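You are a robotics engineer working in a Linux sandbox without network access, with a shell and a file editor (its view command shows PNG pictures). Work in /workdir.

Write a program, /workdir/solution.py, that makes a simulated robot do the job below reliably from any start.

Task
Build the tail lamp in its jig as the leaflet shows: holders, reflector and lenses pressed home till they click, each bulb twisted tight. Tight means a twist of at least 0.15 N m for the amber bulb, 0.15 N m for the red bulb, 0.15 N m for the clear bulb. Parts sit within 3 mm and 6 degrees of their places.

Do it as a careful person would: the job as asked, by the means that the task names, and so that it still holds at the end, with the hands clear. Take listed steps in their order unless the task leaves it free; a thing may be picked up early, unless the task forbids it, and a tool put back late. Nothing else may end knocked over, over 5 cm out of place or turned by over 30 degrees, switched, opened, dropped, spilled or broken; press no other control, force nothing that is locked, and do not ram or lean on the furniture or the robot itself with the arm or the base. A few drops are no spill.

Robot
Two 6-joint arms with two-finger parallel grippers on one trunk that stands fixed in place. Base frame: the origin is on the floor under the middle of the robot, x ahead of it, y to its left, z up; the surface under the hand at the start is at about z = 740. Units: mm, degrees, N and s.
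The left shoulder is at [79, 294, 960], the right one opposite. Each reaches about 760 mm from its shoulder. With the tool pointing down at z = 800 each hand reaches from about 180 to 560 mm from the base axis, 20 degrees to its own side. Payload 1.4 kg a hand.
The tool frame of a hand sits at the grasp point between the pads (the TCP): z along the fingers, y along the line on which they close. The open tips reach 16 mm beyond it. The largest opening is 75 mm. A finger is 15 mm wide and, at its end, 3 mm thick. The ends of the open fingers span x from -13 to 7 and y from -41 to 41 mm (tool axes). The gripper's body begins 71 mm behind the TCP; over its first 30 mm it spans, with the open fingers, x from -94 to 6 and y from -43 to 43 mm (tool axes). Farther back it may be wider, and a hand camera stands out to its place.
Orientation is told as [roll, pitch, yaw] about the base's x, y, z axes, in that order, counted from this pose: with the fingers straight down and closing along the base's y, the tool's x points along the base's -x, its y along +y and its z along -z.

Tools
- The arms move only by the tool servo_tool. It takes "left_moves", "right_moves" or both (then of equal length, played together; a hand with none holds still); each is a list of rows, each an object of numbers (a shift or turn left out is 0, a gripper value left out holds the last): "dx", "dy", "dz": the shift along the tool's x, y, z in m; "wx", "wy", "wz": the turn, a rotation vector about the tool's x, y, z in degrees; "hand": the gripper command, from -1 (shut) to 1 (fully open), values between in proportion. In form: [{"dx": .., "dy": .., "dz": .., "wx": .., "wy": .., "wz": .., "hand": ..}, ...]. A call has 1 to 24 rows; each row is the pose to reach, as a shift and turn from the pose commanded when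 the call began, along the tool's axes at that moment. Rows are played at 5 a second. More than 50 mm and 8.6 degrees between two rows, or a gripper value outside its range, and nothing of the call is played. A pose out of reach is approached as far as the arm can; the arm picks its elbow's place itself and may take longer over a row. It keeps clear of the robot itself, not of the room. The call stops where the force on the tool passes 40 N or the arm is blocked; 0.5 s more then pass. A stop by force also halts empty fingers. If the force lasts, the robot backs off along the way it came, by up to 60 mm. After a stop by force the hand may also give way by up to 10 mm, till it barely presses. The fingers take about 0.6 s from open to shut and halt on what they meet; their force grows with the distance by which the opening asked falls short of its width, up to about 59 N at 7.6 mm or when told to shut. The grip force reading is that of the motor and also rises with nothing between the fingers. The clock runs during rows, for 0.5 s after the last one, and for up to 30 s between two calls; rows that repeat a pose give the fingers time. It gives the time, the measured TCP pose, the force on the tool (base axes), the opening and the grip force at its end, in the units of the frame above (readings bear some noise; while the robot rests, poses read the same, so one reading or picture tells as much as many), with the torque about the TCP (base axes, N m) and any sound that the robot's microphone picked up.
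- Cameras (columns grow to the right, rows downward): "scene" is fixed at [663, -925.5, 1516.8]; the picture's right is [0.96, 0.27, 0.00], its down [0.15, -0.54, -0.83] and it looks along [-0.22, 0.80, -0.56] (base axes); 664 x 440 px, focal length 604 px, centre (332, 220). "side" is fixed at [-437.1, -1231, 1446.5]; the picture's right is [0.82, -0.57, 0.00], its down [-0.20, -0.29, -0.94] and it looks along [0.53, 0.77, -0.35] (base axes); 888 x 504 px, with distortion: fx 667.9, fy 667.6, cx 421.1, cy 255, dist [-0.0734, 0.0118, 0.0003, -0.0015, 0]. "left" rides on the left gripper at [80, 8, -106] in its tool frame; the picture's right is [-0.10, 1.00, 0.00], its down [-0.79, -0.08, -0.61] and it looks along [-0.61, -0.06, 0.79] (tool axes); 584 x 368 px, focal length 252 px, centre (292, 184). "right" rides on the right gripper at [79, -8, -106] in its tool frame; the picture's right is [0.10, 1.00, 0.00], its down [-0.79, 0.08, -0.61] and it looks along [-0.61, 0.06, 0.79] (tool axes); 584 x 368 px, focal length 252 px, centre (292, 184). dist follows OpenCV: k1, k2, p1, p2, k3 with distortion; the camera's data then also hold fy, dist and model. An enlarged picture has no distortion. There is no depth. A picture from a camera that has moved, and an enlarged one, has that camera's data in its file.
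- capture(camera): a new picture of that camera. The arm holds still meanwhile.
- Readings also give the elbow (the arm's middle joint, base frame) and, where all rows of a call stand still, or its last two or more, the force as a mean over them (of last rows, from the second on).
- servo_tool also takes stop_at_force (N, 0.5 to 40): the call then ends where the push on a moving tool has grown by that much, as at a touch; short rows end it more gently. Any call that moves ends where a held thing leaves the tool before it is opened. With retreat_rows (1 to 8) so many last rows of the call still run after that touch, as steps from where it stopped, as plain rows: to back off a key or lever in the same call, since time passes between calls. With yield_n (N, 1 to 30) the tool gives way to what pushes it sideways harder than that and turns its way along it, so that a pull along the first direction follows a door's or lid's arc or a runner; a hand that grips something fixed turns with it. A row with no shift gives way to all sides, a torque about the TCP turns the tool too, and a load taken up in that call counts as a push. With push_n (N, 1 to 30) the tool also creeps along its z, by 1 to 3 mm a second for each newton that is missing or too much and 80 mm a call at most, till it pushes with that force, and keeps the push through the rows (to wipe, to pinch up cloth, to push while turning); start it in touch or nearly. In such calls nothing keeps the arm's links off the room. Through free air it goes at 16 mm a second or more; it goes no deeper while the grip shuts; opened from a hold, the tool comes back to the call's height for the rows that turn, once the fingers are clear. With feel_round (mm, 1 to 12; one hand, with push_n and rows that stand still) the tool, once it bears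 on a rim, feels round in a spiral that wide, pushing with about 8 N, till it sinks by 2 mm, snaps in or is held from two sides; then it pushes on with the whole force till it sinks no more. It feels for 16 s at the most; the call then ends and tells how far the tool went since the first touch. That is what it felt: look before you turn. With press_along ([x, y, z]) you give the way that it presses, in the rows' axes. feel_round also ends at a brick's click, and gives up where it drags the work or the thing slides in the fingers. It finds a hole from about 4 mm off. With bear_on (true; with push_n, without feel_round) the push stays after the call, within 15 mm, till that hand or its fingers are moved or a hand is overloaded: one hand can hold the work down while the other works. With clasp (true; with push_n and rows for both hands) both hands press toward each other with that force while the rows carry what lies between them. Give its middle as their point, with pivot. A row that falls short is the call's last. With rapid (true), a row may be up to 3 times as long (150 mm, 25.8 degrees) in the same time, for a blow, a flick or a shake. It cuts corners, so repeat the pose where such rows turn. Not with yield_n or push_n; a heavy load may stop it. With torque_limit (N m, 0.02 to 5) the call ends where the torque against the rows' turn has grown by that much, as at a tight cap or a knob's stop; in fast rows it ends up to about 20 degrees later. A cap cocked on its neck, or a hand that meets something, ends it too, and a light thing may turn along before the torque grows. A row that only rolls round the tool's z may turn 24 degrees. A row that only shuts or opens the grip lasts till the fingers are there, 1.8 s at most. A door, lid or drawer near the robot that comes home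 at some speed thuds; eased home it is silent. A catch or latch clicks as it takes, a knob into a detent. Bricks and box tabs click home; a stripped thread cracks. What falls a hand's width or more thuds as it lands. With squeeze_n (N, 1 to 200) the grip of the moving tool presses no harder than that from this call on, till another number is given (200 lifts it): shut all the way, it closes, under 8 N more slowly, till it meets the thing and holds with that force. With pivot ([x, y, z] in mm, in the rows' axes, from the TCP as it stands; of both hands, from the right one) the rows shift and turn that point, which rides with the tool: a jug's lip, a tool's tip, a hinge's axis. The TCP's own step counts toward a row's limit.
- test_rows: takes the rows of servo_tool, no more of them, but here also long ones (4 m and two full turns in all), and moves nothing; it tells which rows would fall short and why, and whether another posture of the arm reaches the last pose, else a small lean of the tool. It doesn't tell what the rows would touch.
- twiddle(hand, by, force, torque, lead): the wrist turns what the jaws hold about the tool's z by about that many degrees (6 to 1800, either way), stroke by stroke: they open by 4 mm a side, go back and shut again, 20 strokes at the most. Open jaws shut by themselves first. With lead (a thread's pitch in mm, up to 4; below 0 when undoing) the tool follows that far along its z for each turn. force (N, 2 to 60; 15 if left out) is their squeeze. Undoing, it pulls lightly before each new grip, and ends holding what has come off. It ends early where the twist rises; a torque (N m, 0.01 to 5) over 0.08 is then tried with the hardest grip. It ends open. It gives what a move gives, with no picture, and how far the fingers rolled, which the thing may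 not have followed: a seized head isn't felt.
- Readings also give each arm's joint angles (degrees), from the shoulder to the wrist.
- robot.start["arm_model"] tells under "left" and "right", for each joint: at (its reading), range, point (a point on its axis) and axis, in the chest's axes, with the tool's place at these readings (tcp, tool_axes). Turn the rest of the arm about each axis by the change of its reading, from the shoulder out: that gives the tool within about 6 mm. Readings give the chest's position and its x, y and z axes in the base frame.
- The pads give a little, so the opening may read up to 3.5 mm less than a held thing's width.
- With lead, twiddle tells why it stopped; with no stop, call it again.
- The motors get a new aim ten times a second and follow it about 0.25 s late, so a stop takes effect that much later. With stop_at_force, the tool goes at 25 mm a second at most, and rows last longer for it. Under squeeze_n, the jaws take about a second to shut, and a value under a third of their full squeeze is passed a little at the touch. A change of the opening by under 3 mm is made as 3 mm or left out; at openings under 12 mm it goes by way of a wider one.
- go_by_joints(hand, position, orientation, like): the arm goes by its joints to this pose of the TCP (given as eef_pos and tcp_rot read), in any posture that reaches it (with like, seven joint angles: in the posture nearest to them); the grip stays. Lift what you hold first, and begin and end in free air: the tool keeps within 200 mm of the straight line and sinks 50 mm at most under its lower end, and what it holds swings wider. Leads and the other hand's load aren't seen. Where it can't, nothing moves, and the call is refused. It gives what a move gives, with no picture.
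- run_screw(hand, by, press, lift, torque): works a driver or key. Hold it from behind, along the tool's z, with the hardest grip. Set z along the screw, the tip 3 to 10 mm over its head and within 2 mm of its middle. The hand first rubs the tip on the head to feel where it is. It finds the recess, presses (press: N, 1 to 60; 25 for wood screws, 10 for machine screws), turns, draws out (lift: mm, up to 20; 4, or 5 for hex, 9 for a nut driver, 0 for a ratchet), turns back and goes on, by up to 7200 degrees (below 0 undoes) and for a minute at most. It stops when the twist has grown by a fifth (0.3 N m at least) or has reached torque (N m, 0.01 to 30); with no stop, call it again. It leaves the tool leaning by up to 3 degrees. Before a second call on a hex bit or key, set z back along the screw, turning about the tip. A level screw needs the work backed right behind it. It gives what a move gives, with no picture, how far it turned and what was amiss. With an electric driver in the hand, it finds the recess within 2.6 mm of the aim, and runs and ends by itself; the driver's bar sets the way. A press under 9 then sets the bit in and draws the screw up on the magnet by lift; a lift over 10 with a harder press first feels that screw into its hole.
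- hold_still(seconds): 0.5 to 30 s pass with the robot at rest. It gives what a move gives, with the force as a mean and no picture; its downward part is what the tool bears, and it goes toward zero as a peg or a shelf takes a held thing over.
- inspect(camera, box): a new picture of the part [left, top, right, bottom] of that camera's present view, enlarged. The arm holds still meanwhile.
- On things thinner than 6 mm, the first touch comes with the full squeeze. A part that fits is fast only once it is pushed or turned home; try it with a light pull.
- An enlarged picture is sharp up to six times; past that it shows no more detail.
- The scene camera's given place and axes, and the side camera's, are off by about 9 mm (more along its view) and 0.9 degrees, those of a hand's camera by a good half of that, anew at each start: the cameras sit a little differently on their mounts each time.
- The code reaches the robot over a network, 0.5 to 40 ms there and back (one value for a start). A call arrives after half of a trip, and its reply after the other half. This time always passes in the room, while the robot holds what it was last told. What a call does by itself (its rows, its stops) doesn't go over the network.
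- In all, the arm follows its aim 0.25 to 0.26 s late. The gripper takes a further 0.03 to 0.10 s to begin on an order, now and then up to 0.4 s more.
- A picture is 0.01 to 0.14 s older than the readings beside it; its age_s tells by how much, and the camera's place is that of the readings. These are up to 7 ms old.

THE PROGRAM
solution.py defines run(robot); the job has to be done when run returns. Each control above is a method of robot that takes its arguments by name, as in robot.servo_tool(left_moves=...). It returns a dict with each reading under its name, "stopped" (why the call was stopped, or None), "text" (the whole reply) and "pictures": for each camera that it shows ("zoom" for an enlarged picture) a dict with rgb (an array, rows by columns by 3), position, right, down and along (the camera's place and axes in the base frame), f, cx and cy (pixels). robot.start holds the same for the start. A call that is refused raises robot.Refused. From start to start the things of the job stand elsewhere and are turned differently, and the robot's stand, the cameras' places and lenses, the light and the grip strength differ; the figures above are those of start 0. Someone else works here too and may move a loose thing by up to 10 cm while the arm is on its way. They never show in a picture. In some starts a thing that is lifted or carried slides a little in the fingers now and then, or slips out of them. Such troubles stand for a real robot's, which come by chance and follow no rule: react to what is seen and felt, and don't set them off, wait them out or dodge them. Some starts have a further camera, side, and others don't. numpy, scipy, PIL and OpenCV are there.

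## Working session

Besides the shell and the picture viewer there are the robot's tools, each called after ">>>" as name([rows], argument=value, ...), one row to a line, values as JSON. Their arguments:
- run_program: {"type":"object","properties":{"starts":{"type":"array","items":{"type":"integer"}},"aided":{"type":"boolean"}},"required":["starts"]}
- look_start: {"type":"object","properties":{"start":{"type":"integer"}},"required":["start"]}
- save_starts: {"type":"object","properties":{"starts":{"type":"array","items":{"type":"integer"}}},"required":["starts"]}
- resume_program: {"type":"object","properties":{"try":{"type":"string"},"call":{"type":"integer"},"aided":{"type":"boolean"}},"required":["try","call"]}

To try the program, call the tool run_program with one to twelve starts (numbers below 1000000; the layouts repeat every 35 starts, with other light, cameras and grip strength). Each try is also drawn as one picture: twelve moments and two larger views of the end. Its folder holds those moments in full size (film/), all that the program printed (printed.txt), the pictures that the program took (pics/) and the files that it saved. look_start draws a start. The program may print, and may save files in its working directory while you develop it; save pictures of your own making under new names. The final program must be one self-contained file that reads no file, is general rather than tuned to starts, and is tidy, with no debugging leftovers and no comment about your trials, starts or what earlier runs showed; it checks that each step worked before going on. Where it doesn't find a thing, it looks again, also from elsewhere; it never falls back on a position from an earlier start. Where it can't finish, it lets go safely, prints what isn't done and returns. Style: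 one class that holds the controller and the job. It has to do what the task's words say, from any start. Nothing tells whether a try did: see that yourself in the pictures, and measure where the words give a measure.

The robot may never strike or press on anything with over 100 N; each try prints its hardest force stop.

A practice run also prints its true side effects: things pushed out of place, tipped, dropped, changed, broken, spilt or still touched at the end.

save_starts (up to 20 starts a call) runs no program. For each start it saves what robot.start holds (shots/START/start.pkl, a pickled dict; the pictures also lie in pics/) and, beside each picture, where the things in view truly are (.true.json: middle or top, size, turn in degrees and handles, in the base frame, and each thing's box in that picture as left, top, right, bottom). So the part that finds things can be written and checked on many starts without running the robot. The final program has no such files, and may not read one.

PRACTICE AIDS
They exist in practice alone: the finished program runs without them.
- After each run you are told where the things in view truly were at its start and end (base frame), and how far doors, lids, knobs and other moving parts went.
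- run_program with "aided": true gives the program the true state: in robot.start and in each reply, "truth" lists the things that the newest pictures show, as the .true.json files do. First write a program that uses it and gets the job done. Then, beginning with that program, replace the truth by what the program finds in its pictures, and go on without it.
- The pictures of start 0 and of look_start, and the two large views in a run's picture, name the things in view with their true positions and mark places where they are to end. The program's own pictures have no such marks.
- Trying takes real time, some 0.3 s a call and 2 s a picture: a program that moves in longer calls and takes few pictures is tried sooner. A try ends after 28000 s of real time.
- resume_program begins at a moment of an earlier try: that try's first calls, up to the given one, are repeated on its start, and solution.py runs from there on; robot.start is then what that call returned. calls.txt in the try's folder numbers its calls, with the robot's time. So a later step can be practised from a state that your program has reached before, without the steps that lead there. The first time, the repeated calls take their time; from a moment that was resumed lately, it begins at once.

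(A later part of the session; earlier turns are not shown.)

```bash
cd /workdir; ls; ls src dev; wc -l src/*; cat dev/final.sh; cat dev/build.py; cat dev/full.py
```

```text
dev
pics
runs
shots
solution.py
src
src_bak1
src_bak10
src_bak2
src_bak3
src_bak4
src_bak5
src_bak6
src_bak7
src_bak8
src_bak9
start0
dev:
__pycache__
abscal.py
abscal2.py
build.py
bulbz.py
calres.py
casev.py
colstat.py
dbg16.py
dbg16b.py
devtools.py
ed.py
evalclose.py
evalfind.py
evalline.py
evalplan.py
evalrings.py
evalwedge.py
fallback_041.py
fallback_049.py
final.sh
fingercal.py
fr.py
fr2.py
fr3.py
fr4.py
full.py
geo.py
harness.py
jigcal.py
jigs.pkl
job.py
kfit.py
kin.py
leafchk.py
lensset.py
list.py
log.txt
misses.py
mont.py
oblique.py
partcal.py
pc.py
plan16.py
plan16b.py
presses.py
reach16.py
reach16b.py
recal.py
res.py
res.sh
rings2.py
shapefit.py
showcase.py
sm.sh
steps.py
truej.py

src:
10_geometry.py
15_things.py
20_arms.py
30_sight.py
40_room.py
45_plan.py
50_survey.py
60_handling.py
70_seating.py
80_job.py
   514 src/10_geometry.py
   140 src/15_things.py
   196 src/20_arms.py
   249 src/30_sight.py
   108 src/40_room.py
   122 src/45_plan.py
   164 src/50_survey.py
   189 src/60_handling.py
   241 src/70_seating.py
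   158 src/80_job.py
  2081 total
#!/bin/bash
cd /workdir; python3 dev/build.py; { cat dev/job.py; printf '\n\ndef run(robot):\n    TailLampJob(robot).run()\n'; } > solution.py
import glob
src=''.join(open(f).read() for f in sorted(glob.glob('/workdir/src/*.py')))
open('/workdir/dev/job.py','w').write(src)
import sys,resource
sys.path.insert(0,'/workdir/dev')
from harness import *
def run(robot):
    Dev(robot).run()
    r=robot.capture(camera='scene')
    say('END',' '.join(f"{t['name'].replace(' bulb holder','H').replace(' ','')}:{t.get('tilt')}" for t in r.get('truth') or [] if any(k in t['name'] for k in ('holder','lens','reflector','housing')) or t['name'].endswith('bulb')),'MB',resource.getrusage(resource.RUSAGE_SELF).ru_maxrss>>10)
```

```bash
cd /workdir; cat src/10_geometry.py src/15_things.py
```

```text
"""Builds the tail lamp in its jig: housing, holders, bulbs, reflector, lenses.

Each arm first calibrates itself by looking at the jig.  Parts are found by colour and outline
with the hand cameras, carried with grasps that a small planner picks (by way of the bench where
one grasp will not do), and every step is checked by sound, feel and sight.
Units are mm, degrees and N.  Poses are 4 x 4 matrices in the robot's base frame.
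"""
from itertools import chain, islice, tee
from types import SimpleNamespace as Record

import cv2
import numpy as np
from scipy.spatial import ConvexHull
from scipy.spatial.transform import Rotation

inv, norm = np.linalg.inv, np.linalg.norm


# ---------------------------------------------------------------- rigid motions

def pose(place=(0, 0, 0), axes=np.eye(3)):
    place, axes = np.asarray(place, float), np.asarray(axes, float)
    T = np.zeros(np.broadcast_shapes(place.shape[:-1], axes.shape[:-2]) + (4, 4))
    T[..., :3, :3], T[..., :3, 3], T[..., 3, 3] = axes, place, 1
    return T


def shift(x=0, y=0, z=0):
    return pose((x, y, z))


def about(axis, degrees):
    """Rotation matrices about x, y or z (0, 1, 2)."""
    angle = np.radians(degrees)
    R = np.zeros(np.shape(angle) + (3, 3))
    i, j = (axis + 1) % 3, (axis + 2) % 3
    R[..., axis, axis] = 1
    R[..., i, i] = R[..., j, j] = np.cos(angle)
    R[..., j, i], R[..., i, j] = np.sin(angle), -np.sin(angle)
    return R


def turn(axis, degrees):
    return pose(axes=about(axis, degrees))


def step(d):
    """The pose for a shift d[:3] and a rotation vector d[3:]."""
    d = np.asarray(d, float)
    axes = Rotation.from_rotvec(d[..., 3:].reshape(-1, 3), degrees=True).as_matrix()
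    return pose(d[..., :3], axes.reshape(d.shape[:-1] + (3, 3)))


def between(A, B):
    """The step that leads from pose A to pose B, in A's axes."""
    D = inv(A) @ B
    spin = Rotation.from_matrix(D[..., :3, :3].reshape(-1, 3, 3)).as_rotvec(degrees=True)
    return np.concatenate([D[..., :3, 3], spin.reshape(D.shape[:-2] + (3,))], -1)


def subdivide(start, poses, stride, angle):
    """The poses with as many more between them as keep each step within a stride and an angle."""
    out = []
    for A, B in zip([start, *poses], poses):
        d = between(A, B)
        n = max(1, int(np.ceil(max(norm(d[:3]) / stride, norm(d[3:]) / angle))))
        out += [A @ step(d * k / n) for k in range(1, n + 1)]
    return out


def carried(T, point=(0, 0, 0)):
    """The matrix that turns a small step of a frame's child T into the same step of the frame."""
    R, (x, y, z) = T[:3, :3], T[:3, 3] - point
    lever = np.radians([[0, -z, y], [z, 0, -x], [-y, x, 0]])
    return np.block([[R, lever @ R], [np.zeros((3, 3)), R]])


def apply(T, points):
    return np.asarray(points, float) @ np.swapaxes(T[..., :3, :3], -1, -2) + (
        T[:3, 3] if T.ndim == 2 else T[..., None, :3, 3])


def unit(v):
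    return np.asarray(v, float) / np.maximum(norm(v, axis=-1, keepdims=True), 1e-9)


def angle_between(a, b):
    return np.degrees(np.arccos(np.clip((unit(a) * unit(b)).sum(-1), -1, 1)))


def ramp(value, zero, one):
    return np.clip((value - zero) / (one - zero), 0, 1)


# ---------------------------------------------------------------- shapes
# A shape is a set of convex solids with sample points along their edges.  A row of `edges` holds
# the point, the tangent, the normals of both faces, the outward direction, the colour step that
# is expected toward the inside (zero: any) and 0, 1 or 2 for outline only, crease or paint.

ANY, BRIGHT, DARK = (0, 0, 0), (.33, .33, .33), (-.33, -.33, -.33)
CUE = {"green": (-.7, 1, -.3), "blue": (-.7, -.2, .9), "yellow": (.45, .45, -.9),
       "amber": (.8, 0, -.8), "red": (.8, -.5, -.3), "clear": (-.85, 0, 1.3), "white": BRIGHT}


def ring(radius, z, x=0, y=0, n=40):
    a = np.arange(n) * 2 * np.pi / n
    return np.c_[x + radius * np.cos(a), y + radius * np.sin(a), np.full(n, z)]


def rect(half_x, half_y, z, x=0, y=0, radius=0):
    corners = []
    for k, (sx, sy) in enumerate(((1, 1), (-1, 1), (-1, -1), (1, -1))):
        for a in np.radians(90 * k + np.array([0, 30, 60, 90] if radius else [0])):
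            corners.append((x + sx * (half_x - radius) + radius * np.cos(a),
                            y + sy * (half_y - radius) + radius * np.sin(a), z))
    return np.array(corners)


def edge_rows(a, b, gap, normals, outward, cue, kind):
    n = max(1, round(norm(b - a) / gap))
    points = a + (b - a) * (np.arange(n)[:, None] + .5) / n
    return np.c_[points, np.tile(np.r_[unit(b - a), normals, outward, cue, kind], (n, 1))]


def solid(outlines, colour=None, cue=ANY, creases=False, gap=2.):
    corners = np.vstack(outlines)
    hull = ConvexHull(corners)
    normals, rows = hull.equations[:, :3], []
    for f, neighbours in enumerate(hull.neighbors):
        for k, g in enumerate(neighbours):
            flat = normals[f] @ normals[g]
            if g > f and flat < .9998:
                a, b = corners[np.delete(hull.simplices[f], k)]
                rows.append(edge_rows(a, b, gap, np.r_[normals[f], normals[g]],
                                      unit(normals[f] + normals[g]), cue, creases and flat < .85))
    body = Record(corners=corners, planes=np.unique(hull.equations.round(4), axis=0), colour=colour)
    return Record(edges=np.vstack(rows), solids=[body], patches=[body])


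def paint(outline, colour=None, cue=ANY, gap=2., up=(0, 0, 1)):
    rows = [edge_rows(a, b, gap, np.r_[up, up], np.cross(unit(b - a), (0, 0, 1)), cue, 2)
            for a, b in zip(outline, np.roll(outline, -1, 0))]
    patches = [Record(corners=outline, colour=colour)] if colour else []
    return Record(edges=np.vstack(rows), solids=[], patches=patches)


def join(*shapes):
    return Record(edges=np.vstack([s.edges for s in shapes]),
                  solids=[b for s in shapes for b in s.solids],
                  patches=[b for s in shapes for b in s.patches])


def moved(shape, T):
    """A shape's edges and solids in the axes in which it lies at T."""
    E, R = shape.edges.copy(), T[:3, :3]
    E[:, :3], E[:, 3:15] = apply(T, E[:, :3]), (E[:, 3:15].reshape(-1, 4, 3) @ R.T).reshape(-1, 12)
    solids = [Record(corners=apply(T, b.corners), planes=b.planes @ inv(T), colour=b.colour) for b in shape.solids]
    return Record(edges=E, solids=solids, patches=solids)


def hidden(eye, points, solids, margin=.3):
    """Which points have one of the solids between them and the eye."""
    out = np.zeros(len(points), bool)
    for body in solids:
        a = body.planes[:, :3] @ eye + body.planes[:, 3] + margin
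        b = points @ body.planes[:, :3].T + body.planes[:, 3] + margin
        t = a / np.where(np.abs(a - b) < 1e-9, 1e-9, a - b)
        enter = np.where((a > 0) & (b <= 0), t, 0).max(1)
        leave = np.where((a <= 0) & (b > 0), t, 1).min(1)
        out |= ~((a > 0) & (b > 0)).any(1) & (enter < leave)
    return out


# Jig and housing share their axes: x runs from the amber end to the reflector, z is up.
BENCH_Z, JIG_TOP, BOARD_TOP = 740., 8., 10.
BENCH_X, BENCH_Y = (-520., 560.), (-256., 425.)
SOCKET_X = (-86., -24., 38.)
HOLDER_COLOURS, LAMP_COLOURS = ("green", "blue", "yellow"), ("amber", "red", "clear")
DECK, REFLECTOR_X, BORE, THREAD, RING_PITCH = 17.3, 94., 12., 2.8, 4.
FLANGE, HOLDER_TOP, GLOBE_Z, GLOBE_R, LENS_TOP, REFLECTOR_TOP = 12., 30., 34., 12.63, 57., 13.8


def jig_shape():
    parts = [solid([rect(144.3, 54.7, z) for z in (0, -7.6)], "brown", DARK)]
    profile = ((0, 0), (6.6, 0), (10.7, 1.5))
    for a in (-1, 1):
        parts.append(solid([rect(4.05 - c, 20.1, z, a * (122.85 + c)) for z, c in profile], "pale", BRIGHT, True))
        for b in (-1, 1):
            parts.append(solid([rect(12.05, 4.05 - c, z, a * 100.05, b * (33.75 + c)) for z, c in profile],
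                               "pale", BRIGHT, True))
            parts.append(solid([ring(3.9, z, a * 136.05, b * 46.05, 12) for z in (0, 1.3)], "pale", BRIGHT))
    for x, colour in zip(SOCKET_X, ("amber", "red", "white")):
        parts.append(paint(rect(18.2, 4.7, 0, x - .1, -46.5), colour, CUE[colour]))
    return join(*parts)


def housing_shape():
    parts = [solid([rect(117.8, 28.8, z) for z in (0, DECK - .3)], "black", DARK)]
    for x, colour in zip(SOCKET_X, HOLDER_COLOURS):
        parts.append(paint(ring(19.9, DECK, x), colour, CUE[colour]))
        parts.append(paint(ring(16.75, DECK, x), "black", -np.array(CUE[colour])))
        wall = np.vstack([rect(1.7, 21.2, DECK, 22.7), rect(.95, 21.2, 23, 21.95)])
        parts += [solid([wall @ about(2, 90 * k).T + (x, 0, 0)], gap=4) for k in range(4)]
    for s in (-1, 1):
        parts.append(solid([rect(.8, 26.6, z, REFLECTOR_X + s * 17.7) for z in (DECK, 21.1)], gap=4))
        parts.append(solid([rect(16.9, .8, z, REFLECTOR_X, s * 25.8) for z in (DECK, 21.1)], gap=4))
    return join(*parts)


def holder_shape(colour):
    cue = CUE[colour]
    return join(solid([ring(11.1, 0), ring(12.82, 1.55), ring(12.82, FLANGE)], colour, cue, gap=1),
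                solid([ring(16, FLANGE), ring(16, FLANGE + 2.5)], colour, cue, gap=1),
                solid([ring(12.82, FLANGE + 2.5), ring(12.82, HOLDER_TOP)], colour, cue, True, 1),
                paint(ring(9, HOLDER_TOP - 1), gap=1), paint(ring(7.8, HOLDER_TOP - 1), "bore", DARK, 1))


def bulb_shape(colour):
    glass = ((7, 18.4), (10.2, 26), (12.05, 30), (GLOBE_R, GLOBE_Z), (12.1, 38), (10.3, 42), (7.4, 45), (1, 46.95))
    return join(solid([ring(5.9, 0), ring(7.5, 1.6), ring(7.5, 18.4)], "metal", gap=1),
                solid([ring(r, z, n=32) for r, z in glass], colour, CUE[colour], gap=1))


def lens_shape(colour):
    outlines = [rect(half, half, z, radius=4.7) for half, z in ((28, 0), (28, 55), (26.1, LENS_TOP))]
    return join(solid(outlines, colour + " glass", CUE[colour], gap=1.5),
                paint(rect(27.5, 27.5, 55.8, radius=4.7), None, CUE[colour], 3))


def reflector_shape():
    top = [rect(15 - c, 22.8 - c, z) for z, c in ((7.6, 0), (REFLECTOR_TOP - 1.5, 0), (REFLECTOR_TOP, 1.5))]
    return join(solid([rect(15, 22.8, z) for z in (0, 7.6)], "black", gap=1), solid(top, "red", CUE["red"], gap=1))


def board_shape():
    sockets = [solid([ring(13, z, 30, y, 24) for z in (BOARD_TOP, 22)], "pale", BRIGHT) for y in (-60, 0, 60)]
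    return join(solid([rect(65, 95, z) for z in (0, BOARD_TOP)], "wood", (.6, 0, -.8), gap=5), *sockets)


def leaflet_shape():
    """The leaning card; its origin is the middle of its lower edge."""
    return solid([rect(210, 1, 0), rect(210, 1, 265, 0, 186)], "white", (0, 0, .7), gap=8)


def finger_shape(width):
    """The fingers as the hand's own camera sees them, in the tool's axes."""
    sections = ((16, -4.2, 6.1, 2.95), (1.1, -17.9, 5.7, 5.85), (-11, -27, 5.8, 8), (-45, -55, 5.4, 22.5))
    parts = []
    for s in (-1, 1):
        for pair in zip(sections, sections[1:]):
            parts.append(solid([[(back, s * width / 2, z), (front, s * width / 2, z),
                                 (front, s * (width / 2 + thick), z),
                                 (max(back, front - 12), s * (width / 2 + thick), z)]
                                for z, back, front, thick in pair], cue=DARK, gap=1))
    shape = join(*parts)
    E = shape.edges
    lengthwise, outer = np.abs(E[:, 5]) > .2, np.abs(E[:, 1]) > width / 2 + 1
    shape.edges = E[(lengthwise & outer) | (E[:, 2] > 15)]
    shape.edges[:, :3] = apply(inv(step((-.3, 0, 1.4, 0, .7, 0))), shape.edges[:, :3])
    shape.solids = []
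    return shape


# ---------------------------------------------------------------- the arms

SIDE = {"left": 1, "right": -1}
DOWN = np.diag([-1., 1, -1])
UPPER_ARM, FOREARM, WRIST_DROP, WRIST_TO_TCP = 264., np.array([245., 0, 60]), 74., np.array([44., 0, 166.3])
STRAIGHT = np.degrees(np.arctan2(FOREARM[2], FOREARM[0]))
JOINT_LOW = np.array([-100., -60, 24, -88, 2, -118])
JOINT_HIGH = np.array([100., 118, 160, 88, 178, 118])
STIFFNESS, FLEX = np.array([6.5, 6.5, 6.5, .35, .33, .3]), .14
JOINT_SPREAD, MOUNT_SPREAD = (.6, .6, 1.2, 3, 2.5, 3), (3.5, 3.5, 7, .5, .5, .5)
JOINT_PLAY = (.15, .15, .2, .7, .7, .7)
FULL_OPEN, JAW_GAP, PAD = 75., 5.5, np.array([-1.5, 0, 8])
HOVER, FAR, TOO_FAR = 60., 660., 800.
REGRASP, AWKWARD, HOPELESS = 5., 100., 140.
SQUEEZE, LIGHT_SQUEEZE, BEARING = 50., 16., 18.
TIGHT, WRIST_FRICTION = .15, .06
SLAB_FRONT, SLAB_TOP = 161., -99.
CELL, MAP_CORNER, MAP_CELLS = 2., np.array([0., -800.]), (520, 800)


def chart(points):
    """A map of the bench on which the hull of some points is marked."""
    area = np.zeros(MAP_CELLS, np.uint8)
    fill(area, ((points[:, :2] - MAP_CORNER) / CELL)[:, ::-1] - .5)
    return area


def under(values, points):
    """The values of a map of the bench under some points."""
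    cell = np.clip((points[..., :2] - MAP_CORNER) / CELL, 0, np.array(MAP_CELLS) - 1).astype(int)
    return values[cell[..., 0], cell[..., 1]]


def arm_links(hand, shoulder, q):
    """The tool's pose, the elbow, the forearm's end and the wrist's axes at joint angles q."""
    s = SIDE[hand]
    swing = about(2, -s * q[..., 0])
    upper = swing @ about(1, q[..., 1])
    fore = upper @ about(1, q[..., 2] - 90)
    wrist = fore @ about(1, q[..., 3] - 90)
    axes = wrist @ about(0, s * (q[..., 4] - 90)) @ about(2, s * q[..., 5]) @ DOWN
    elbow = shoulder + 20 * swing[..., 0] + UPPER_ARM * upper[..., 2]
    end = elbow + fore @ FOREARM
    return pose(end - WRIST_DROP * wrist[..., 2] + axes @ WRIST_TO_TCP, axes), elbow, end, wrist


def arm_joints(hand, shoulder, T):
    """The joint angles for tool poses T; a straight elbow tells that it is too far."""
    s, axes = SIDE[hand], T[..., :3, :3]
    centre = T[..., :3, 3] - axes @ WRIST_TO_TCP - shoulder
    swing = np.degrees(np.arctan2(centre[..., 1], centre[..., 0]))
    M = about(2, -swing) @ axes @ DOWN
    pitch = np.arctan2(M[..., 0, 2], M[..., 2, 2])
    out = norm(centre[..., :2], axis=-1) - 20 + WRIST_DROP * np.sin(pitch)
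    up = centre[..., 2] + WRIST_DROP * np.cos(pitch)
    span, fore = np.hypot(out, up), norm(FOREARM)
    lean = np.arccos(np.clip((UPPER_ARM ** 2 + span ** 2 - fore ** 2) / (2 * UPPER_ARM * span), -1, 1))
    bend = np.arccos(np.clip((span ** 2 - UPPER_ARM ** 2 - fore ** 2) / (2 * UPPER_ARM * fore), -1, 1))
    q2 = np.degrees(np.arctan2(out, up) - lean)
    q3 = np.degrees(bend) + STRAIGHT
    return np.stack([-s * swing, q2, q3, np.degrees(pitch) - q2 - q3 + 180,
                     90 - s * np.degrees(np.arcsin(np.clip(M[..., 1, 2], -1, 1))),
                     s * np.degrees(np.arctan2(M[..., 1, 0], M[..., 1, 1]))], -1)


def paced(hand, shoulder, start, poses):
    """The tool poses with more between them where the elbow is nearly straight, as it follows only slowly there."""
    out, ahead = [start], list(poses)[::-1]
    while ahead:
        q = arm_joints(hand, shoulder, np.array([out[-1], ahead[-1]]))
        if np.ptp(1 / np.sin(np.radians(np.clip(q[:, 2] - STRAIGHT, 8, 90)))) > .25:
            ahead.append(arm_links(hand, shoulder, q.mean(0))[0])
< truncated lines 336-392 >
...The shape's edge samples that show when it lies at T in the camera's axes."""
    E, eye = shape.edges, inv(T)[:3, 3]
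    sight = unit(eye - E[:, :3])
    facing1, facing2 = (sight * E[:, 6:9]).sum(1), (sight * E[:, 9:12]).sum(1)
    outline = (facing1 > 0) != (facing2 > 0)
    keep = outline | ((np.minimum(facing1, facing2) > .12) & (E[:, 18] > 0))
    E, outline = E[keep], outline[keep]
    X = apply(T, E[:, :3])
    u = project(view, X)
    keep = (X[:, 2] > 30) & (u > 3).all(1) & (u < view.size - 4).all(1)
    column, row = u[keep].round().astype(int).T
    keep[keep] = ~mask[row, column]
    if keep.sum() > 400 and np.ptp(shape.edges[:, 0]) > 100:
        # A long thing's far edges must not outweigh its near ones: one sample is kept in each small square.
        squares = (u[keep] * 90 / view.f).astype(int) @ (1, 1000)
        keep[keep] = np.isin(np.arange(len(squares)), np.unique(squares, return_index=True)[1])
    keep[keep] = ~hidden(eye, E[keep, :3] + 1.3 * E[keep, 6:9] * (E[keep, 18:] > 1), shape.solids)
    E, X, u, outline = E[keep], X[keep], u[keep], outline[keep]
    if len({body.colour for body in shape.solids}) == 1:
        outline &= ~hidden(eye, 2 * E[:, :3] - eye, shape.solids)
    tangent = project(view, X + E[:, 3:6] @ T[:3, :3].T * .1) - u
    outward = project(view, X + E[:, 12:15] @ T[:3, :3].T * .1) - u
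    normal = unit(tangent[:, ::-1] * (1, -1))
    normal *= np.where((normal * outward).sum(1) < 0, -1, 1)[:, None]
    return E[:, :3], u, normal, E[:, 15:18] * (outline | (E[:, 18] > 1))[:, None]


def edge_response(view, u, normal, cue, reach):
    """How strong a fitting edge the picture has at each pixel along the normals, out to one beyond reach."""
    line = u[:, None] + np.arange(-reach - 2, reach + 2.01)[None, :, None] * normal[:, None]
    across = (normal[:, ::-1] * (1, -1))[:, None]
    profile = sum(cv2.remap(view.smooth, (line + k * across).astype(np.float32), None, cv2.INTER_LINEAR,
                            borderMode=cv2.BORDER_REPLICATE) for k in (-1.2, 0, 1.2)) / 3
    slope = (profile[:, :-2] - profile[:, 2:]) / 2
    r = np.where(cue.any(1)[:, None], (slope * cue[:, None]).sum(2), np.sqrt((slope ** 2).mean(2)))
    return r, np.maximum(r[:, 1:-1], 0) * (r[:, 1:-1] >= r[:, :-2]) * (r[:, 1:-1] > r[:, 2:])


def nearest_edges(view, u, normal, cue, reach):
    """How far along each normal the picture has a fitting edge, and how strong it is."""
    r, peaks = edge_response(view, u, normal, cue, reach)
    merit = np.sqrt(peaks) * np.exp(-.5 * np.linspace(-1, 1, 2 * reach + 1) ** 2)
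    k, j = merit.argmax(1) + 1, np.arange(len(u))
    a, b, c = r[j, k - 1], r[j, k], r[j, k + 1]
    offset = k - 1 - reach + np.clip(.5 * (a - c) / np.minimum(a - 2 * b + c, -1e-6), -.5, .5)
    return offset, b * (merit.max(1) > 0)


def edge_motion(view, T, X, normal):
    """By how many pixels edge samples move along their normals for small steps of their shape."""
    Y = apply(T, X)
    g = np.c_[normal, -(normal * Y[:, :2]).sum(1) / Y[:, 2]] / Y[:, 2:] * view.f @ T[:3, :3]
    return np.c_[g, np.radians(np.cross(X, g))]


def sharpness(view):
    """Within how many pixels an edge is still the same edge."""
    return 2 + view.f / 700


def likely_poses(view, shape, T, cov, mask, count):
    """The poses, within the covariance round T, at which most of a shape's edges meet edges of the picture."""
    local, root, width = inv(view.T) @ T, np.linalg.cholesky(cov), sharpness(view)
    samples = visible_edges(view, shape, local, mask)
    X, u, normal, cue = (a[::len(a) // 250 + 1] for a in samples)
    if len(X) < 15:
        return []
    J = edge_motion(view, local, X, normal) @ root
    _, sizes, modes = np.linalg.svd(J / np.sqrt(len(X)), full_matrices=False)
    ticks = [np.arange(-n, n + 1) * 3.2 / max(n, 1) for n in np.minimum(4 * sizes[:3] / width, 16).astype(int)]
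    Z = np.stack(np.meshgrid(*ticks), -1).reshape(-1, 3) @ modes[:3]
    Z = Z[norm(Z, axis=1) < 3.6]
    offsets = np.clip(Z @ J.T, -150, 150).round().astype(int)
    reach = np.abs(offsets).max() + 4
    trust = ramp(edge_response(view, u, normal, cue, reach)[1], .7, 5)
    near = np.maximum.reduce([np.roll(trust, k, 1) * np.exp(-(k / width) ** 2) for k in range(-4, 5)])
    merit = 2 * near[np.arange(len(X)), offsets + reach].mean(1) - (Z ** 2).sum(1) / 60
    poses = []
    while len(poses) < count and np.isfinite(merit.max()):
        k = merit.argmax()
        poses.append(T @ step(root @ Z[k]))
        merit[((offsets - offsets[k]) ** 2).mean(1) < (1.5 * width) ** 2] = -np.inf
    return poses


def fit_edges(view, shape, T, cov, reach, mask, start=None):
    """Moves a shape, expected at T with covariance cov, onto the picture's edges.

    Gives its pose, the picture's information about it and the share of its edges that were found."""
    expected = inv(view.T) @ T
    T, stiffness = expected if start is None else inv(view.T) @ start, inv(cov)
    finest = sharpness(view)
    for reach in np.geomspace(max(reach, finest), finest, 5 if reach > 2.5 * finest else 3).round().astype(int):
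        X, u, normal, cue = visible_edges(view, shape, T, mask)
        if len(X) < 15:
            return None
        offset, strength = nearest_edges(view, u, normal, cue, reach)
        target, trust = u + offset[:, None] * normal, ramp(strength, .7, 3.5)
        # Neighbouring samples share their errors, so many of them count as no more than sixty.
        share = min(1., 60 / len(X)) / (.3 + view.f / 2500) ** 2
        for scale in reach / np.array([1.5, 2, 2.5, 2.5]):
            miss = ((target - project(view, apply(T, X))) * normal).sum(1)
            J = edge_motion(view, T, X, normal)
            weight = share * trust / (1 + (miss / scale) ** 2) ** 2
            information = J.T @ (J * weight[:, None])
            T = T @ step(np.linalg.solve(information + stiffness,
                                         J.T @ (weight * miss) + stiffness @ between(T, expected)))
    found, off = (np.abs(miss) < finest * .55) & (trust > .15), between(expected, T)
    return Record(T=view.T @ T, information=information, found=found.mean(), count=len(X), points=X, hits=found,
                  merit=2 * found.mean() - off @ stiffness @ off / 60)


def ring_strength(view, T):
    """How clearly a picture shows the rings on the top of a lens at T; .2 to .6 where they are, about .1 elsewhere."""
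    x, y = np.meshgrid(*2 * [np.arange(-28, 28.1, .5)])
    u = pixels(view, T, np.stack([x, y, np.full_like(x, LENS_TOP - 1)], -1)).astype(np.float32)
    top = cv2.remap(np.log(view.smooth + 8).mean(2), u, None, cv2.INTER_LINEAR, borderMode=cv2.BORDER_REPLICATE)
    ripple = cv2.GaussianBlur(top, (0, 0), 1) - cv2.GaussianBlur(top, (0, 0), 2.5)
    ripple /= np.sqrt(cv2.GaussianBlur(ripple ** 2, (0, 0), 4)) + .001
    radius = np.hypot(x, y)[10:-10, 10:-10]
    disc = (radius > 3) & (radius < 23)
    waves = [(disc * wave(2 * np.pi * radius / RING_PITCH)).astype(np.float32) for wave in (np.cos, np.sin)]
    return np.hypot(*(cv2.matchTemplate(ripple, wave, cv2.TM_CCORR) for wave in waves)).max() / disc.sum()


# ---------------------------------------------------------------- colours and things

# Ranges of log(red / green), log(blue / green) and log(brightness), all against the bench top.
COLOURS = {
    "brown": ((.12, .55), (-.4, .15), (-2.2, -.45)),
    "black": ((-.2, .1), (-.05, .5), (-4, -.7)),
    "wood": ((.1, .4), (-.6, -.12), (-1, .4)),
    "white": ((-.15, .05), (.07, .4), (-.6, 1)),
    "pale": ((-.15, .1), (-.15, .3), (-.5, 1)),
    "green": ((-2, -.25), (-1.2, .1), (-2.5, .5)),
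    "blue": ((-2, -.15), (.35, 2), (-2.5, .5)),
    "yellow": ((0, .3), (-4, -.62), (-2, .6)),
    "amber": ((.33, .8), (-4, -.62), (-2, .6)),
    "red": ((.58, 3), (-.25, .6), (-2.5, .5)),
    "clear": ((-.2, .04), (.06, .3), (-.65, 1)),
    "metal": ((-.2, .1), (.03, .3), (-1, 1)),
    "amber glass": ((.09, .65), (-1.6, -.085), (-1.3, .6)),
    "red glass": ((.1, 1.6), (-.09, .2), (-1.6, .5)),
    "clear glass": ((-.2, .02), (.03, .3), (-.7, 1)),
}


# How the parts go in, in the leaflet's order: the heights over its seat at which a part clears its neighbours,
# clears the rim and catches, its play to the sides, the gap that the jaws have room to open by, the most that
# it is pressed with, and by how many degrees it may lie askew between the open jaws.
FITS = {"housing": Record(hover=40, entry=11, catch=0, play=3.6, gap=JAW_GAP, press=0, skew=0),
        "holder": Record(hover=40, entry=12, catch=6, play=3.2, gap=2.6, press=27, skew=24),
        "bulb": Record(hover=40, entry=12, catch=0, play=2.4, gap=JAW_GAP, press=0, skew=26),
        "reflector": Record(hover=34, entry=4, catch=1, play=2, gap=3, press=33, skew=24),
        "lens": Record(hover=72, entry=6, catch=1, play=2, gap=3, press=33, skew=14)}


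def alike(one, other):
    """Whether two colours can be taken for each other."""
    return all(a[0] < b[1] - .05 and b[0] < a[1] - .05 for a, b in zip(COLOURS[one], COLOURS[other]))


def make_thing(kind, colour, shape, symmetry, tilts=(0,), falls=()):
    """symmetry tells in how many turns about its z it looks the same; 0 stands for round.

    It rests at one of the tilts, or after a fall at one of the falls."""
    corners = np.vstack([body.corners for body in shape.solids])
    middle = (corners.min(0) + corners.max(0)) / 2
    rests = []
    for tilt in tilts + falls:
        T = turn(1, tilt) @ shift(*-middle)
        rests.append(shift(z=-apply(T, corners)[:, 2].min()) @ T)
    return Record(kind=kind, colour=colour, shape=shape, symmetry=symmetry, rests=rests[:len(tilts)], all_rests=rests,
                  corners=corners, middle=middle, radius=norm(corners - middle, axis=1).max(),
                  T=None, errand=None, home=False, snapped=False, aside=False, tries=0, moves=0, missed=0)


def make_grasps(thing, hold, width, leans, floor=-np.inf, cost=0., seats=True):
    """The ways to grip a thing.  Each has the tool's poses in the thing's axes for all turns that don't show.

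    The hold's origin comes between the pads, which close along its y.  Coming from above, the fingers
    stay higher on the thing than floor.  A grasp is worse for seating where the hand's camera sees a
    bulb's base hidden behind its globe."""
    turns = turn(2, np.linspace(0, 360, thing.symmetry or 24, endpoint=False))
    point, grasps = hold[:3, 3] * (1 if thing.symmetry == 1 else (0, 0, 1)), []
    for lean in leans:
        G = hold @ turn(1, lean) @ pose(axes=DOWN) @ shift(*-PAD)
        if abs(lean) < 75:
            G = shift(z=max(floor - apply(G, hand_points(width)[:36])[:, 2].min(), 0)) @ G
        grasps.append(Record(poses=turns @ G, point=point, width=width, lean=lean,
                             cost=cost + (thing.kind in ("reflector", "lens")) * (lean / 30) ** 2 * seats,
                             seating=4 * (thing.kind == "bulb" and lean > 12) if seats else 999))
    return grasps


def list_things():
    things = {"jig": make_thing("jig", "brown", jig_shape(), 1),
              "leaflet": make_thing("leaflet", "white", leaflet_shape(), 1),
              "board": make_thing("board", "wood", board_shape(), 1),
              "housing": make_thing("housing", "black", housing_shape(), 1)}
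    for colour in LAMP_COLOURS:
        things[colour + " lens"] = make_thing("lens", colour + " glass", lens_shape(colour), 4, falls=(90, 180))
    for colour in HOLDER_COLOURS:
        things[colour + " holder"] = make_thing("holder", colour, holder_shape(colour), 0, (0, 101.6, 73.1, 88), (180,))
    things["reflector"] = make_thing("reflector", "red", reflector_shape(), 2, falls=(90, 180))
    for colour in LAMP_COLOURS:
        things[colour + " bulb"] = make_thing("bulb", colour, bulb_shape(colour), 0, (81,))
    # The holds that can't seat a part serve to bring it nearer (by a socket's walls, by the ends, by the upper
    # edge) or to turn it right way up after a fall.
    overturning = (-180, -132, -120, -90, 90, 120, 132)
    holds = {"housing": [(shift(x, 0, 10) @ turn(2, spin), 57.6, range(-36, 37, 12), 2.5, abs(x) / 30)
                         for x in (0, -30, 30) for spin in (0, 180)]
                        + [(shift(x, 0, 20) @ turn(2, spin), 47.5, (-54, -48, -36), DECK - .5, 6, False)
                           for x in SOCKET_X[1:] for spin in (90, -90)],
             "holder": [(shift(z=25), 25.6, range(-72, 73, 6), 19),
                        (shift(z=25), 29.5, range(-114, -77, 6), 19, 0, False),
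                        (shift(z=17), 31, [*range(-150, -119, 6), *range(78, 127, 6)], 19, 0, False)]
                       + [(shift(z=15) @ turn(0, s), HOLDER_TOP, [0], -np.inf, 5, False) for s in (90, -90)],
             "bulb": [(shift(z=GLOBE_Z), 2 * GLOBE_R, range(-132, 133, 6))]
                     + [(shift(z=23.5) @ turn(0, s) @ shift(z=3), 47, [0], -np.inf, 5, False) for s in (90, -90)],
             "reflector": [(shift(z=10), 45.6, range(-48, 49, 12), 5.3),
                           (shift(z=10) @ turn(2, 90), 30, range(-48, 49, 12), 5.3, .3),
                           (shift(z=5), 45.6, overturning, -np.inf, 1, False)],
             "lens": [(shift(z=38), 56, range(-48, 49, 12)), (shift(-12, 0, 46), 56, (-60, -54, -48), 0, 3, False),
                      (shift(-19, 0, 49), 56, [-64], 0, 6, False), (shift(z=26), 56, overturning, -np.inf, 1, False)]}
    for name, thing in things.items():
        thing.name = name
        thing.grasps = [grasp for hold in holds.get(thing.kind, ()) for grasp in make_grasps(thing, *hold)]
    return things


def askew(thing, point, degrees):
    """A thing's pose when it is turned on the spot about one of its points."""
    spot = shift(*apply(thing.T, point))
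    return spot @ turn(2, degrees) @ inv(spot) @ thing.T


def middle_of(thing):
    return apply(thing.T, thing.middle)


def painted(view, thing, T):
    """For each of a thing's colours, the pixels that would show it."""
    labels, names, eye = np.zeros(view.size[::-1], np.uint8), [None], apply(inv(T), view.T[:3, 3])
    patches = [p for p in thing.shape.patches if p.colour and (hasattr(p, "planes") or eye[2] > p.corners[0, 2])]
    to_camera = inv(view.T) @ T
    for patch in sorted(patches, key=lambda p: round(p.corners.mean(0) @ T[2, :3], 2)):
        if patch.colour not in names:
            names.append(patch.colour)
        fill(labels, project(view, apply(to_camera, patch.corners)), names.index(patch.colour))
    return {name: labels == k for k, name in enumerate(names) if name}


def covered(view, T, points):
    """The pixels behind the hull of those points that lie before the camera."""
    area, X = np.zeros(view.size[::-1], np.uint8), apply(inv(view.T) @ T, points)
    if (X[:, 2] > 20).any():
        fill(area, project(view, X[X[:, 2] > 20]))
    return area > 0


def grown(mask, by):
    return cv2.dilate(mask.astype(np.uint8), np.ones((2 * by + 1, 2 * by + 1), np.uint8)) > 0
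```

```bash
cd /workdir; sed -n 330,396p src/10_geometry.py; cat src/20_arms.py
```

```text
    """The tool poses with more between them where the elbow is nearly straight, as it follows only slowly there."""
    out, ahead = [start], list(poses)[::-1]
    while ahead:
        q = arm_joints(hand, shoulder, np.array([out[-1], ahead[-1]]))
        if np.ptp(1 / np.sin(np.radians(np.clip(q[:, 2] - STRAIGHT, 8, 90)))) > .25:
            ahead.append(arm_links(hand, shoulder, q.mean(0))[0])
        else:
            out.append(ahead.pop())
    return out[1:]


def friction(q):
    """By how many degrees each joint trails its command; the wrist's trails more as it bears more of the hand."""
    return np.array([.03, .26, .05, .34 + .42 * abs(np.sin(np.radians(q[1:4].sum()))), .44, .45])


def camera_mount(hand):
    s = SIDE[hand]
    axes = Rotation.from_matrix([[-.0975 * s, -.787, -.6092], [.9952, -.077 * s, -.0597 * s], [0, -.6121, .7908]])
    return pose((79.45, 7.8 * s, -107.2), axes.as_matrix())


def hand_points(width):
    """Points on the outside of the fingers, the gripper and its camera, in the tool's axes."""
    points = []
    for z, back, thick in ((16, -4.5, 3), (11, -9.5, 4), (6, -14, 5), (0, -20, 6), (-11, -33, 8), (-23, -52, 14),
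                           (-35, -70, 20), (-47, -86, 25), (-60, -94, 26)):
        for x in np.linspace(back, 6.2, int((6 - back) / (8 if z > 0 else 20)) + 2):
            points += [(x, s * (width / 2 + y), z) for s in (-1, 1) for y in (0, thick)]
    points += [(x, y, -72) for x in (-94, -60, -28, 6) for y in np.linspace(-56, 56, 8)]
    points += [(x, y, -100) for x in (-94, 6) for y in (-45, -15, 15, 45)]
    points += [(x, 0, -110) for x in (25, 40, 55)]
    cube = np.array([(x, y, z) for x in (-15, 15) for y in (-22, 0, 22) for z in (-15, 15)])
    return np.vstack([points, cube @ about(1, -37).T + (88, 0, -118)])


HAND_CORNERS = np.vstack([hand_points(0)[-12:], rect(50, 45, -100, -44), rect(50, 63, -60, -44),
                          rect(38, 57.5, -35, -32), rect(19.5, 45.5, -11, -13.5), rect(5.4, 40.5, 16, .8)])


# ---------------------------------------------------------------- pictures

def project(view, points):
    """Pixels of points that are given in the camera's axes."""
    return points[..., :2] / np.maximum(points[..., 2:], 1) * view.f + view.centre


def pixels(view, T, points):
    return project(view, apply(inv(view.T) @ T, points))


def on_plane(view, pixel, z):
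    ray = view.T[:3, :3] @ np.r_[(np.asarray(pixel) - view.centre) / view.f, 1]
    return view.T[:3, 3] + ray * (z - view.T[2, 3]) / min(ray[2], -1e-3)


def fill(image, outline, value=1):
    hull = cv2.convexHull((np.clip(outline, -4000, 4000) * 8).astype(np.int32))
    cv2.fillConvexPoly(image, hull, value, cv2.LINE_8, 3)


def visible_edges(view, shape, T, mask):
    """The shape's edge samples that show when it lies at T in the camera's axes."""
    E, eye = shape.edges, inv(T)[:3, 3]
    sight = unit(eye - E[:, :3])
    facing1, facing2 = (sight * E[:, 6:9]).sum(1), (sight * E[:, 9:12]).sum(1)
    outline = (facing1 > 0) != (facing2 > 0)


class TailLampJob:
    """The controller of both arms and the job."""

    def __init__(self, robot):
        self.robot, self.reading = robot, robot.start
        self.chest = np.array(robot.start["chest position"], float)
        self.shoulder = {h: self.chest + np.r_[robot.start["arm_model"][h]["point"][0][:2], 0] for h in SIDE}
        self.joint_offset = {h: np.zeros(6) for h in SIDE}
        self.arm_offset = {h: np.zeros(3) for h in SIDE}
        self.mount = {h: camera_mount(h) for h in SIDE}
        self.wanted = {h: self.read_pose(h) for h in SIDE}
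        self.commanded = dict(self.wanted)
        self.sense = {h: np.zeros(6) for h in SIDE}
        self.tint = {h: np.ones(3) for h in SIDE}
        self.held = {h: None for h in SIDE}
        self.rounds = {h: 0 for h in SIDE}
        self.clicks, self.popped = 0, False
        self.taken, self.failed = [], []
        self.sightings, self.solved = [], np.zeros(30)
        self.things = list_things()
        self.jig, self.housing = self.things["jig"], self.things["housing"]

    # ------------------------------------------------------------ kinematics

    def links(self, hand, q):
        """arm_links for the true arm at the motors' angles q."""
        return arm_links(hand, self.shoulder[hand] + self.arm_offset[hand], q + self.joint_offset[hand])

    def joints_for(self, hand, T):
        """The motors' angles that put the tool truly at the poses T."""
        return arm_joints(hand, self.shoulder[hand] + self.arm_offset[hand], T) - self.joint_offset[hand]

    def bulk(self, hand, T, points):
        """Points of the hand and points round the wrist at the true tool poses T."""
        _, _, end, wrist = self.links(hand, self.joints_for(hand, T))
        centre = T[..., :3, 3] - T[..., :3, :3] @ WRIST_TO_TCP
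        balls = np.stack([end, centre, centre - 50 * wrist[..., 0], centre + 55 * wrist[..., 0]], -2)
        balls = balls[..., None, :] + 42 * np.vstack([np.eye(3), -np.eye(3)])
        return np.concatenate([apply(T, points), balls.reshape(T.shape[:-2] + (24, 3))], -2)

    def margin(self, hand, T):
        """About how many degrees the arm keeps from its joints' ends and its trunk at the true tool poses T."""
        q = self.joints_for(hand, T)
        inside = np.minimum(q - JOINT_LOW, JOINT_HIGH - q).min(-1)
        stretch = q[..., 2] + self.joint_offset[hand][2] - JOINT_LOW[2] + 4
        x, y, z = np.moveaxis(self.bulk(hand, T, HAND_CORNERS) - self.chest, -1, 0)
        slab = np.maximum(x - SLAB_FRONT, z - SLAB_TOP).min(-1)
        posts = np.minimum(np.maximum(x - 145, np.abs(y) - 15), np.maximum(np.hypot(x - 60, np.abs(y) - 300) - 73, z - 84))
        return np.minimum.reduce([inside, stretch, slab - 5, posts.min(-1) / 2.5 + 2])

    def read_pose(self, hand):
        axes = Rotation.from_euler("xyz", self.reading[hand + "_tcp_rot"], degrees=True).as_matrix()
        return pose(self.reading[hand + "_eef_pos"], axes @ DOWN)

    def true_pose(self, hand, T):
        return self.links(hand, arm_joints(hand, self.shoulder[hand], T))[0]

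    def motor_pose(self, hand, T):
        return arm_links(hand, self.shoulder[hand], self.joints_for(hand, T))[0]

    def tool(self, hand):
        """Where the tool truly is."""
        return self.true_pose(hand, self.read_pose(hand))

    def aim(self, hand):
        """Where the tool is truly meant to be."""
        return self.true_pose(hand, self.wanted[hand])

    def width(self, hand):
        return self.reading[hand + "_width"]

    def force(self, hand):
        return np.array(self.reading[hand + "_wrist_force"])

    def height(self, hand):
        """How high the tool is; the arm bends under a load, which the motors don't tell."""
        return self.tool(hand)[2, 3] + FLEX * self.force(hand)[2]

    # ------------------------------------------------------------ moving

    def call(self, name, **arguments):
        reply = getattr(self.robot, name)(**arguments)
        if "clock" in reply:
            self.reading = reply
            heard = " ".join(line for line in reply["text"].splitlines() if line.startswith("heard"))
            self.clicks += "snap" in heard or "click" in heard
            self.popped |= "pop" in heard
        return reply

    def play(self, hand, path, opening=None, rest=0, stride=40., load=0, **options):
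        """Moves through the true tool poses of a path.  Gives the reason if it was stopped.

        Each joint is commanded ahead by the angle that its friction holds it back, and by the angle
        that it gives when the pads bear straight down with the load."""
        shoulder, wanted = self.shoulder[hand], self.wanted[hand]
        poses = subdivide(wanted, [self.motor_pose(hand, T) for T in path], stride, 7.2)
        ahead, q, slowed = [], arm_joints(hand, shoulder, wanted), paced(hand, shoulder, wanted, poses)
        rest += 4 * (len(slowed) > len(poses))
        for T in slowed:
            q, before = arm_joints(hand, shoulder, T), q
            self.sense[hand] = np.clip(self.sense[hand] + (q - before) / .04, -1, 1)
            heights = (arm_links(hand, shoulder, q + np.eye(7, 6) / 100)[0] @ np.r_[PAD, 1])[:, 2]
            torques = load * np.degrees(heights[6] - heights[:6]) / 10
            ahead.append(arm_links(hand, shoulder, q + friction(q) * self.sense[hand] + torques / STIFFNESS)[0])
        ahead = subdivide(self.commanded[hand], ahead, 49, 8.5)
        ahead += (ahead or [self.commanded[hand]])[-1:] * rest
        self.wanted[hand], stopped = (poses or [wanted])[-1], None
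        for first in range(0, len(ahead), 24):
            rows = self.rows(hand, ahead[first:first + 24], opening)
            reply = self.call("servo_tool", **{hand + "_moves": rows}, **options)
            self.commanded[hand] = ahead[first:first + 24][-1]
            stopped = reply["stopped"] or ("out of reach" if "out of reach" in reply["text"] else None)
            if stopped:
                break
        if stopped:
            self.take_stock(hand, slack=True)
        return stopped

    def rows(self, hand, poses, opening=None):
        steps = between(self.commanded[hand], np.array(poses)) * (.001, .001, .001, 1, 1, 1)
        for before, spin in zip(steps[:, 3:], steps[1:, 3:]):
            if norm(spin - before) > 180:
                spin -= 360 * unit(spin)
        grip = {} if opening is None else {"hand": float(np.clip(2 * opening / FULL_OPEN - 1, -1, 1))}
        return [dict(zip(("dx", "dy", "dz", "wx", "wy", "wz"), d), **grip) for d in steps.tolist()]

    def in_reach(self, hand, path):
        """Asks the robot whether it can follow a path of true tool poses."""
        poses = self.motor_pose(hand, np.array(path)[::-(len(path) // 25 + 1)][::-1])
        return "fall short" not in self.call("test_rows", **{hand + "_moves": self.rows(hand, poses)})["text"]

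    def take_stock(self, hand, slack=False):
        """Goes on from where the arm has come to rest, in free air or after a stop."""
        self.wanted[hand] = self.read_pose(hand)
        self.sense[hand] = self.sense[hand] * (not slack)
        q = arm_joints(hand, self.shoulder[hand], self.wanted[hand])
        self.commanded[hand] = arm_links(hand, self.shoulder[hand], q + friction(q) * self.sense[hand])[0]

    def joint_path(self, hand, start, goal):
        a, b = self.joints_for(hand, start), self.joints_for(hand, goal)
        d = between(start, goal)
        n = int(max(np.abs(b - a).max() / 7, norm(d[3:]) / 7, norm(d[:3]) / 34)) + 1
        return self.links(hand, a + (b - a) * np.arange(1, n + 1)[:, None] / n)[0]

    # ------------------------------------------------------------ pictures

    def picture(self, hand, points=None, pad=1.15):
        """A picture from a hand's camera, enlarged to the given points if there are any."""
        self.take_stock(hand)
        shown = self.robot.start["pictures"][hand]
        size = np.array(shown["rgb"].shape[1::-1])
        box = None
        if points is not None:
            whole = Record(f=shown["f"], centre=np.array([shown["cx"], shown["cy"]]))
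            u = np.clip(project(whole, apply(inv(self.tool(hand) @ self.mount[hand]), points)), 0, size)
            half = size / 2 * max((np.ptp(u, axis=0) / size).max() * pad, .2)
            if half[0] < .45 * size[0]:
                middle = np.clip((u.min(0) + u.max(0)) / 2, half, size - half)
                box = [int(v) for v in np.r_[middle - half, middle + half].round()]
        if box:
            shot = self.call("inspect", camera=hand, box=box)["pictures"]["zoom"]
        else:
            shot = self.call("capture", camera=hand)["pictures"][hand]
        return self.make_view(hand, shot, self.width(hand))

    def make_view(self, hand, shot, width):
        axes = Rotation.from_matrix(np.array([shot["right"], shot["down"], shot["along"]]).T).as_matrix()
        rgb = np.asarray(shot["rgb"])
        view = Record(hand=hand, rgb=rgb, f=shot["f"], centre=np.array([shot["cx"], shot["cy"]]) - .5,
                      size=np.array(rgb.shape[1::-1]), width=width, colours={}, found=0,
                      smooth=cv2.GaussianBlur(rgb.astype(np.float32), (0, 0), .6 + shot["f"] / 2000),
                      joints=arm_joints(hand, self.shoulder[hand], pose(shot["position"], axes) @ inv(camera_mount(hand))))
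        self.place_view(view)
        return view

    def place_view(self, view):
        """Sets a view's camera pose and the mask of the hand itself from the present calibration."""
        view.T = self.links(view.hand, view.joints)[0] @ self.mount[view.hand]
        mask, to_camera = np.zeros(view.size[::-1], np.uint8), inv(self.mount[view.hand])
        sections = ((16.5, -5, 3.2), (1, -19, 6.2), (-11, -30, 8.5), (-45, -70, 23.5), (-66, -90, 25))
        for s in (-1, 1):
            for pair in zip(sections, sections[1:]):
                corners = [(x, s * (view.width / 2 + y), z) for z, back, thick in pair
                           for x, y in ((back, 0), (6.5, 0), (6.5, thick))]
                fill(mask, project(view, apply(to_camera, corners)))
        fill(mask, project(view, apply(to_camera, np.vstack([rect(50, 63, z, -43) for z in (-62, -100)]))))
        grow = 2 * int(1.5 + view.f / 250) + 1
        view.mask = cv2.dilate(mask, np.ones((grow, grow), np.uint8)) > 0

    def viewpoint(self, hand, point, distance, yaw, pitch, roll=0, raised=16):
        """The tool pose that puts a point so many degrees above the middle of the picture."""
        axes = about(2, yaw) @ about(1, pitch) @ about(0, roll) @ DOWN
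        sight = self.mount[hand] @ turn(0, raised) @ (0, 0, distance, 1)
        return pose(point - axes @ sight[:3], axes)
```

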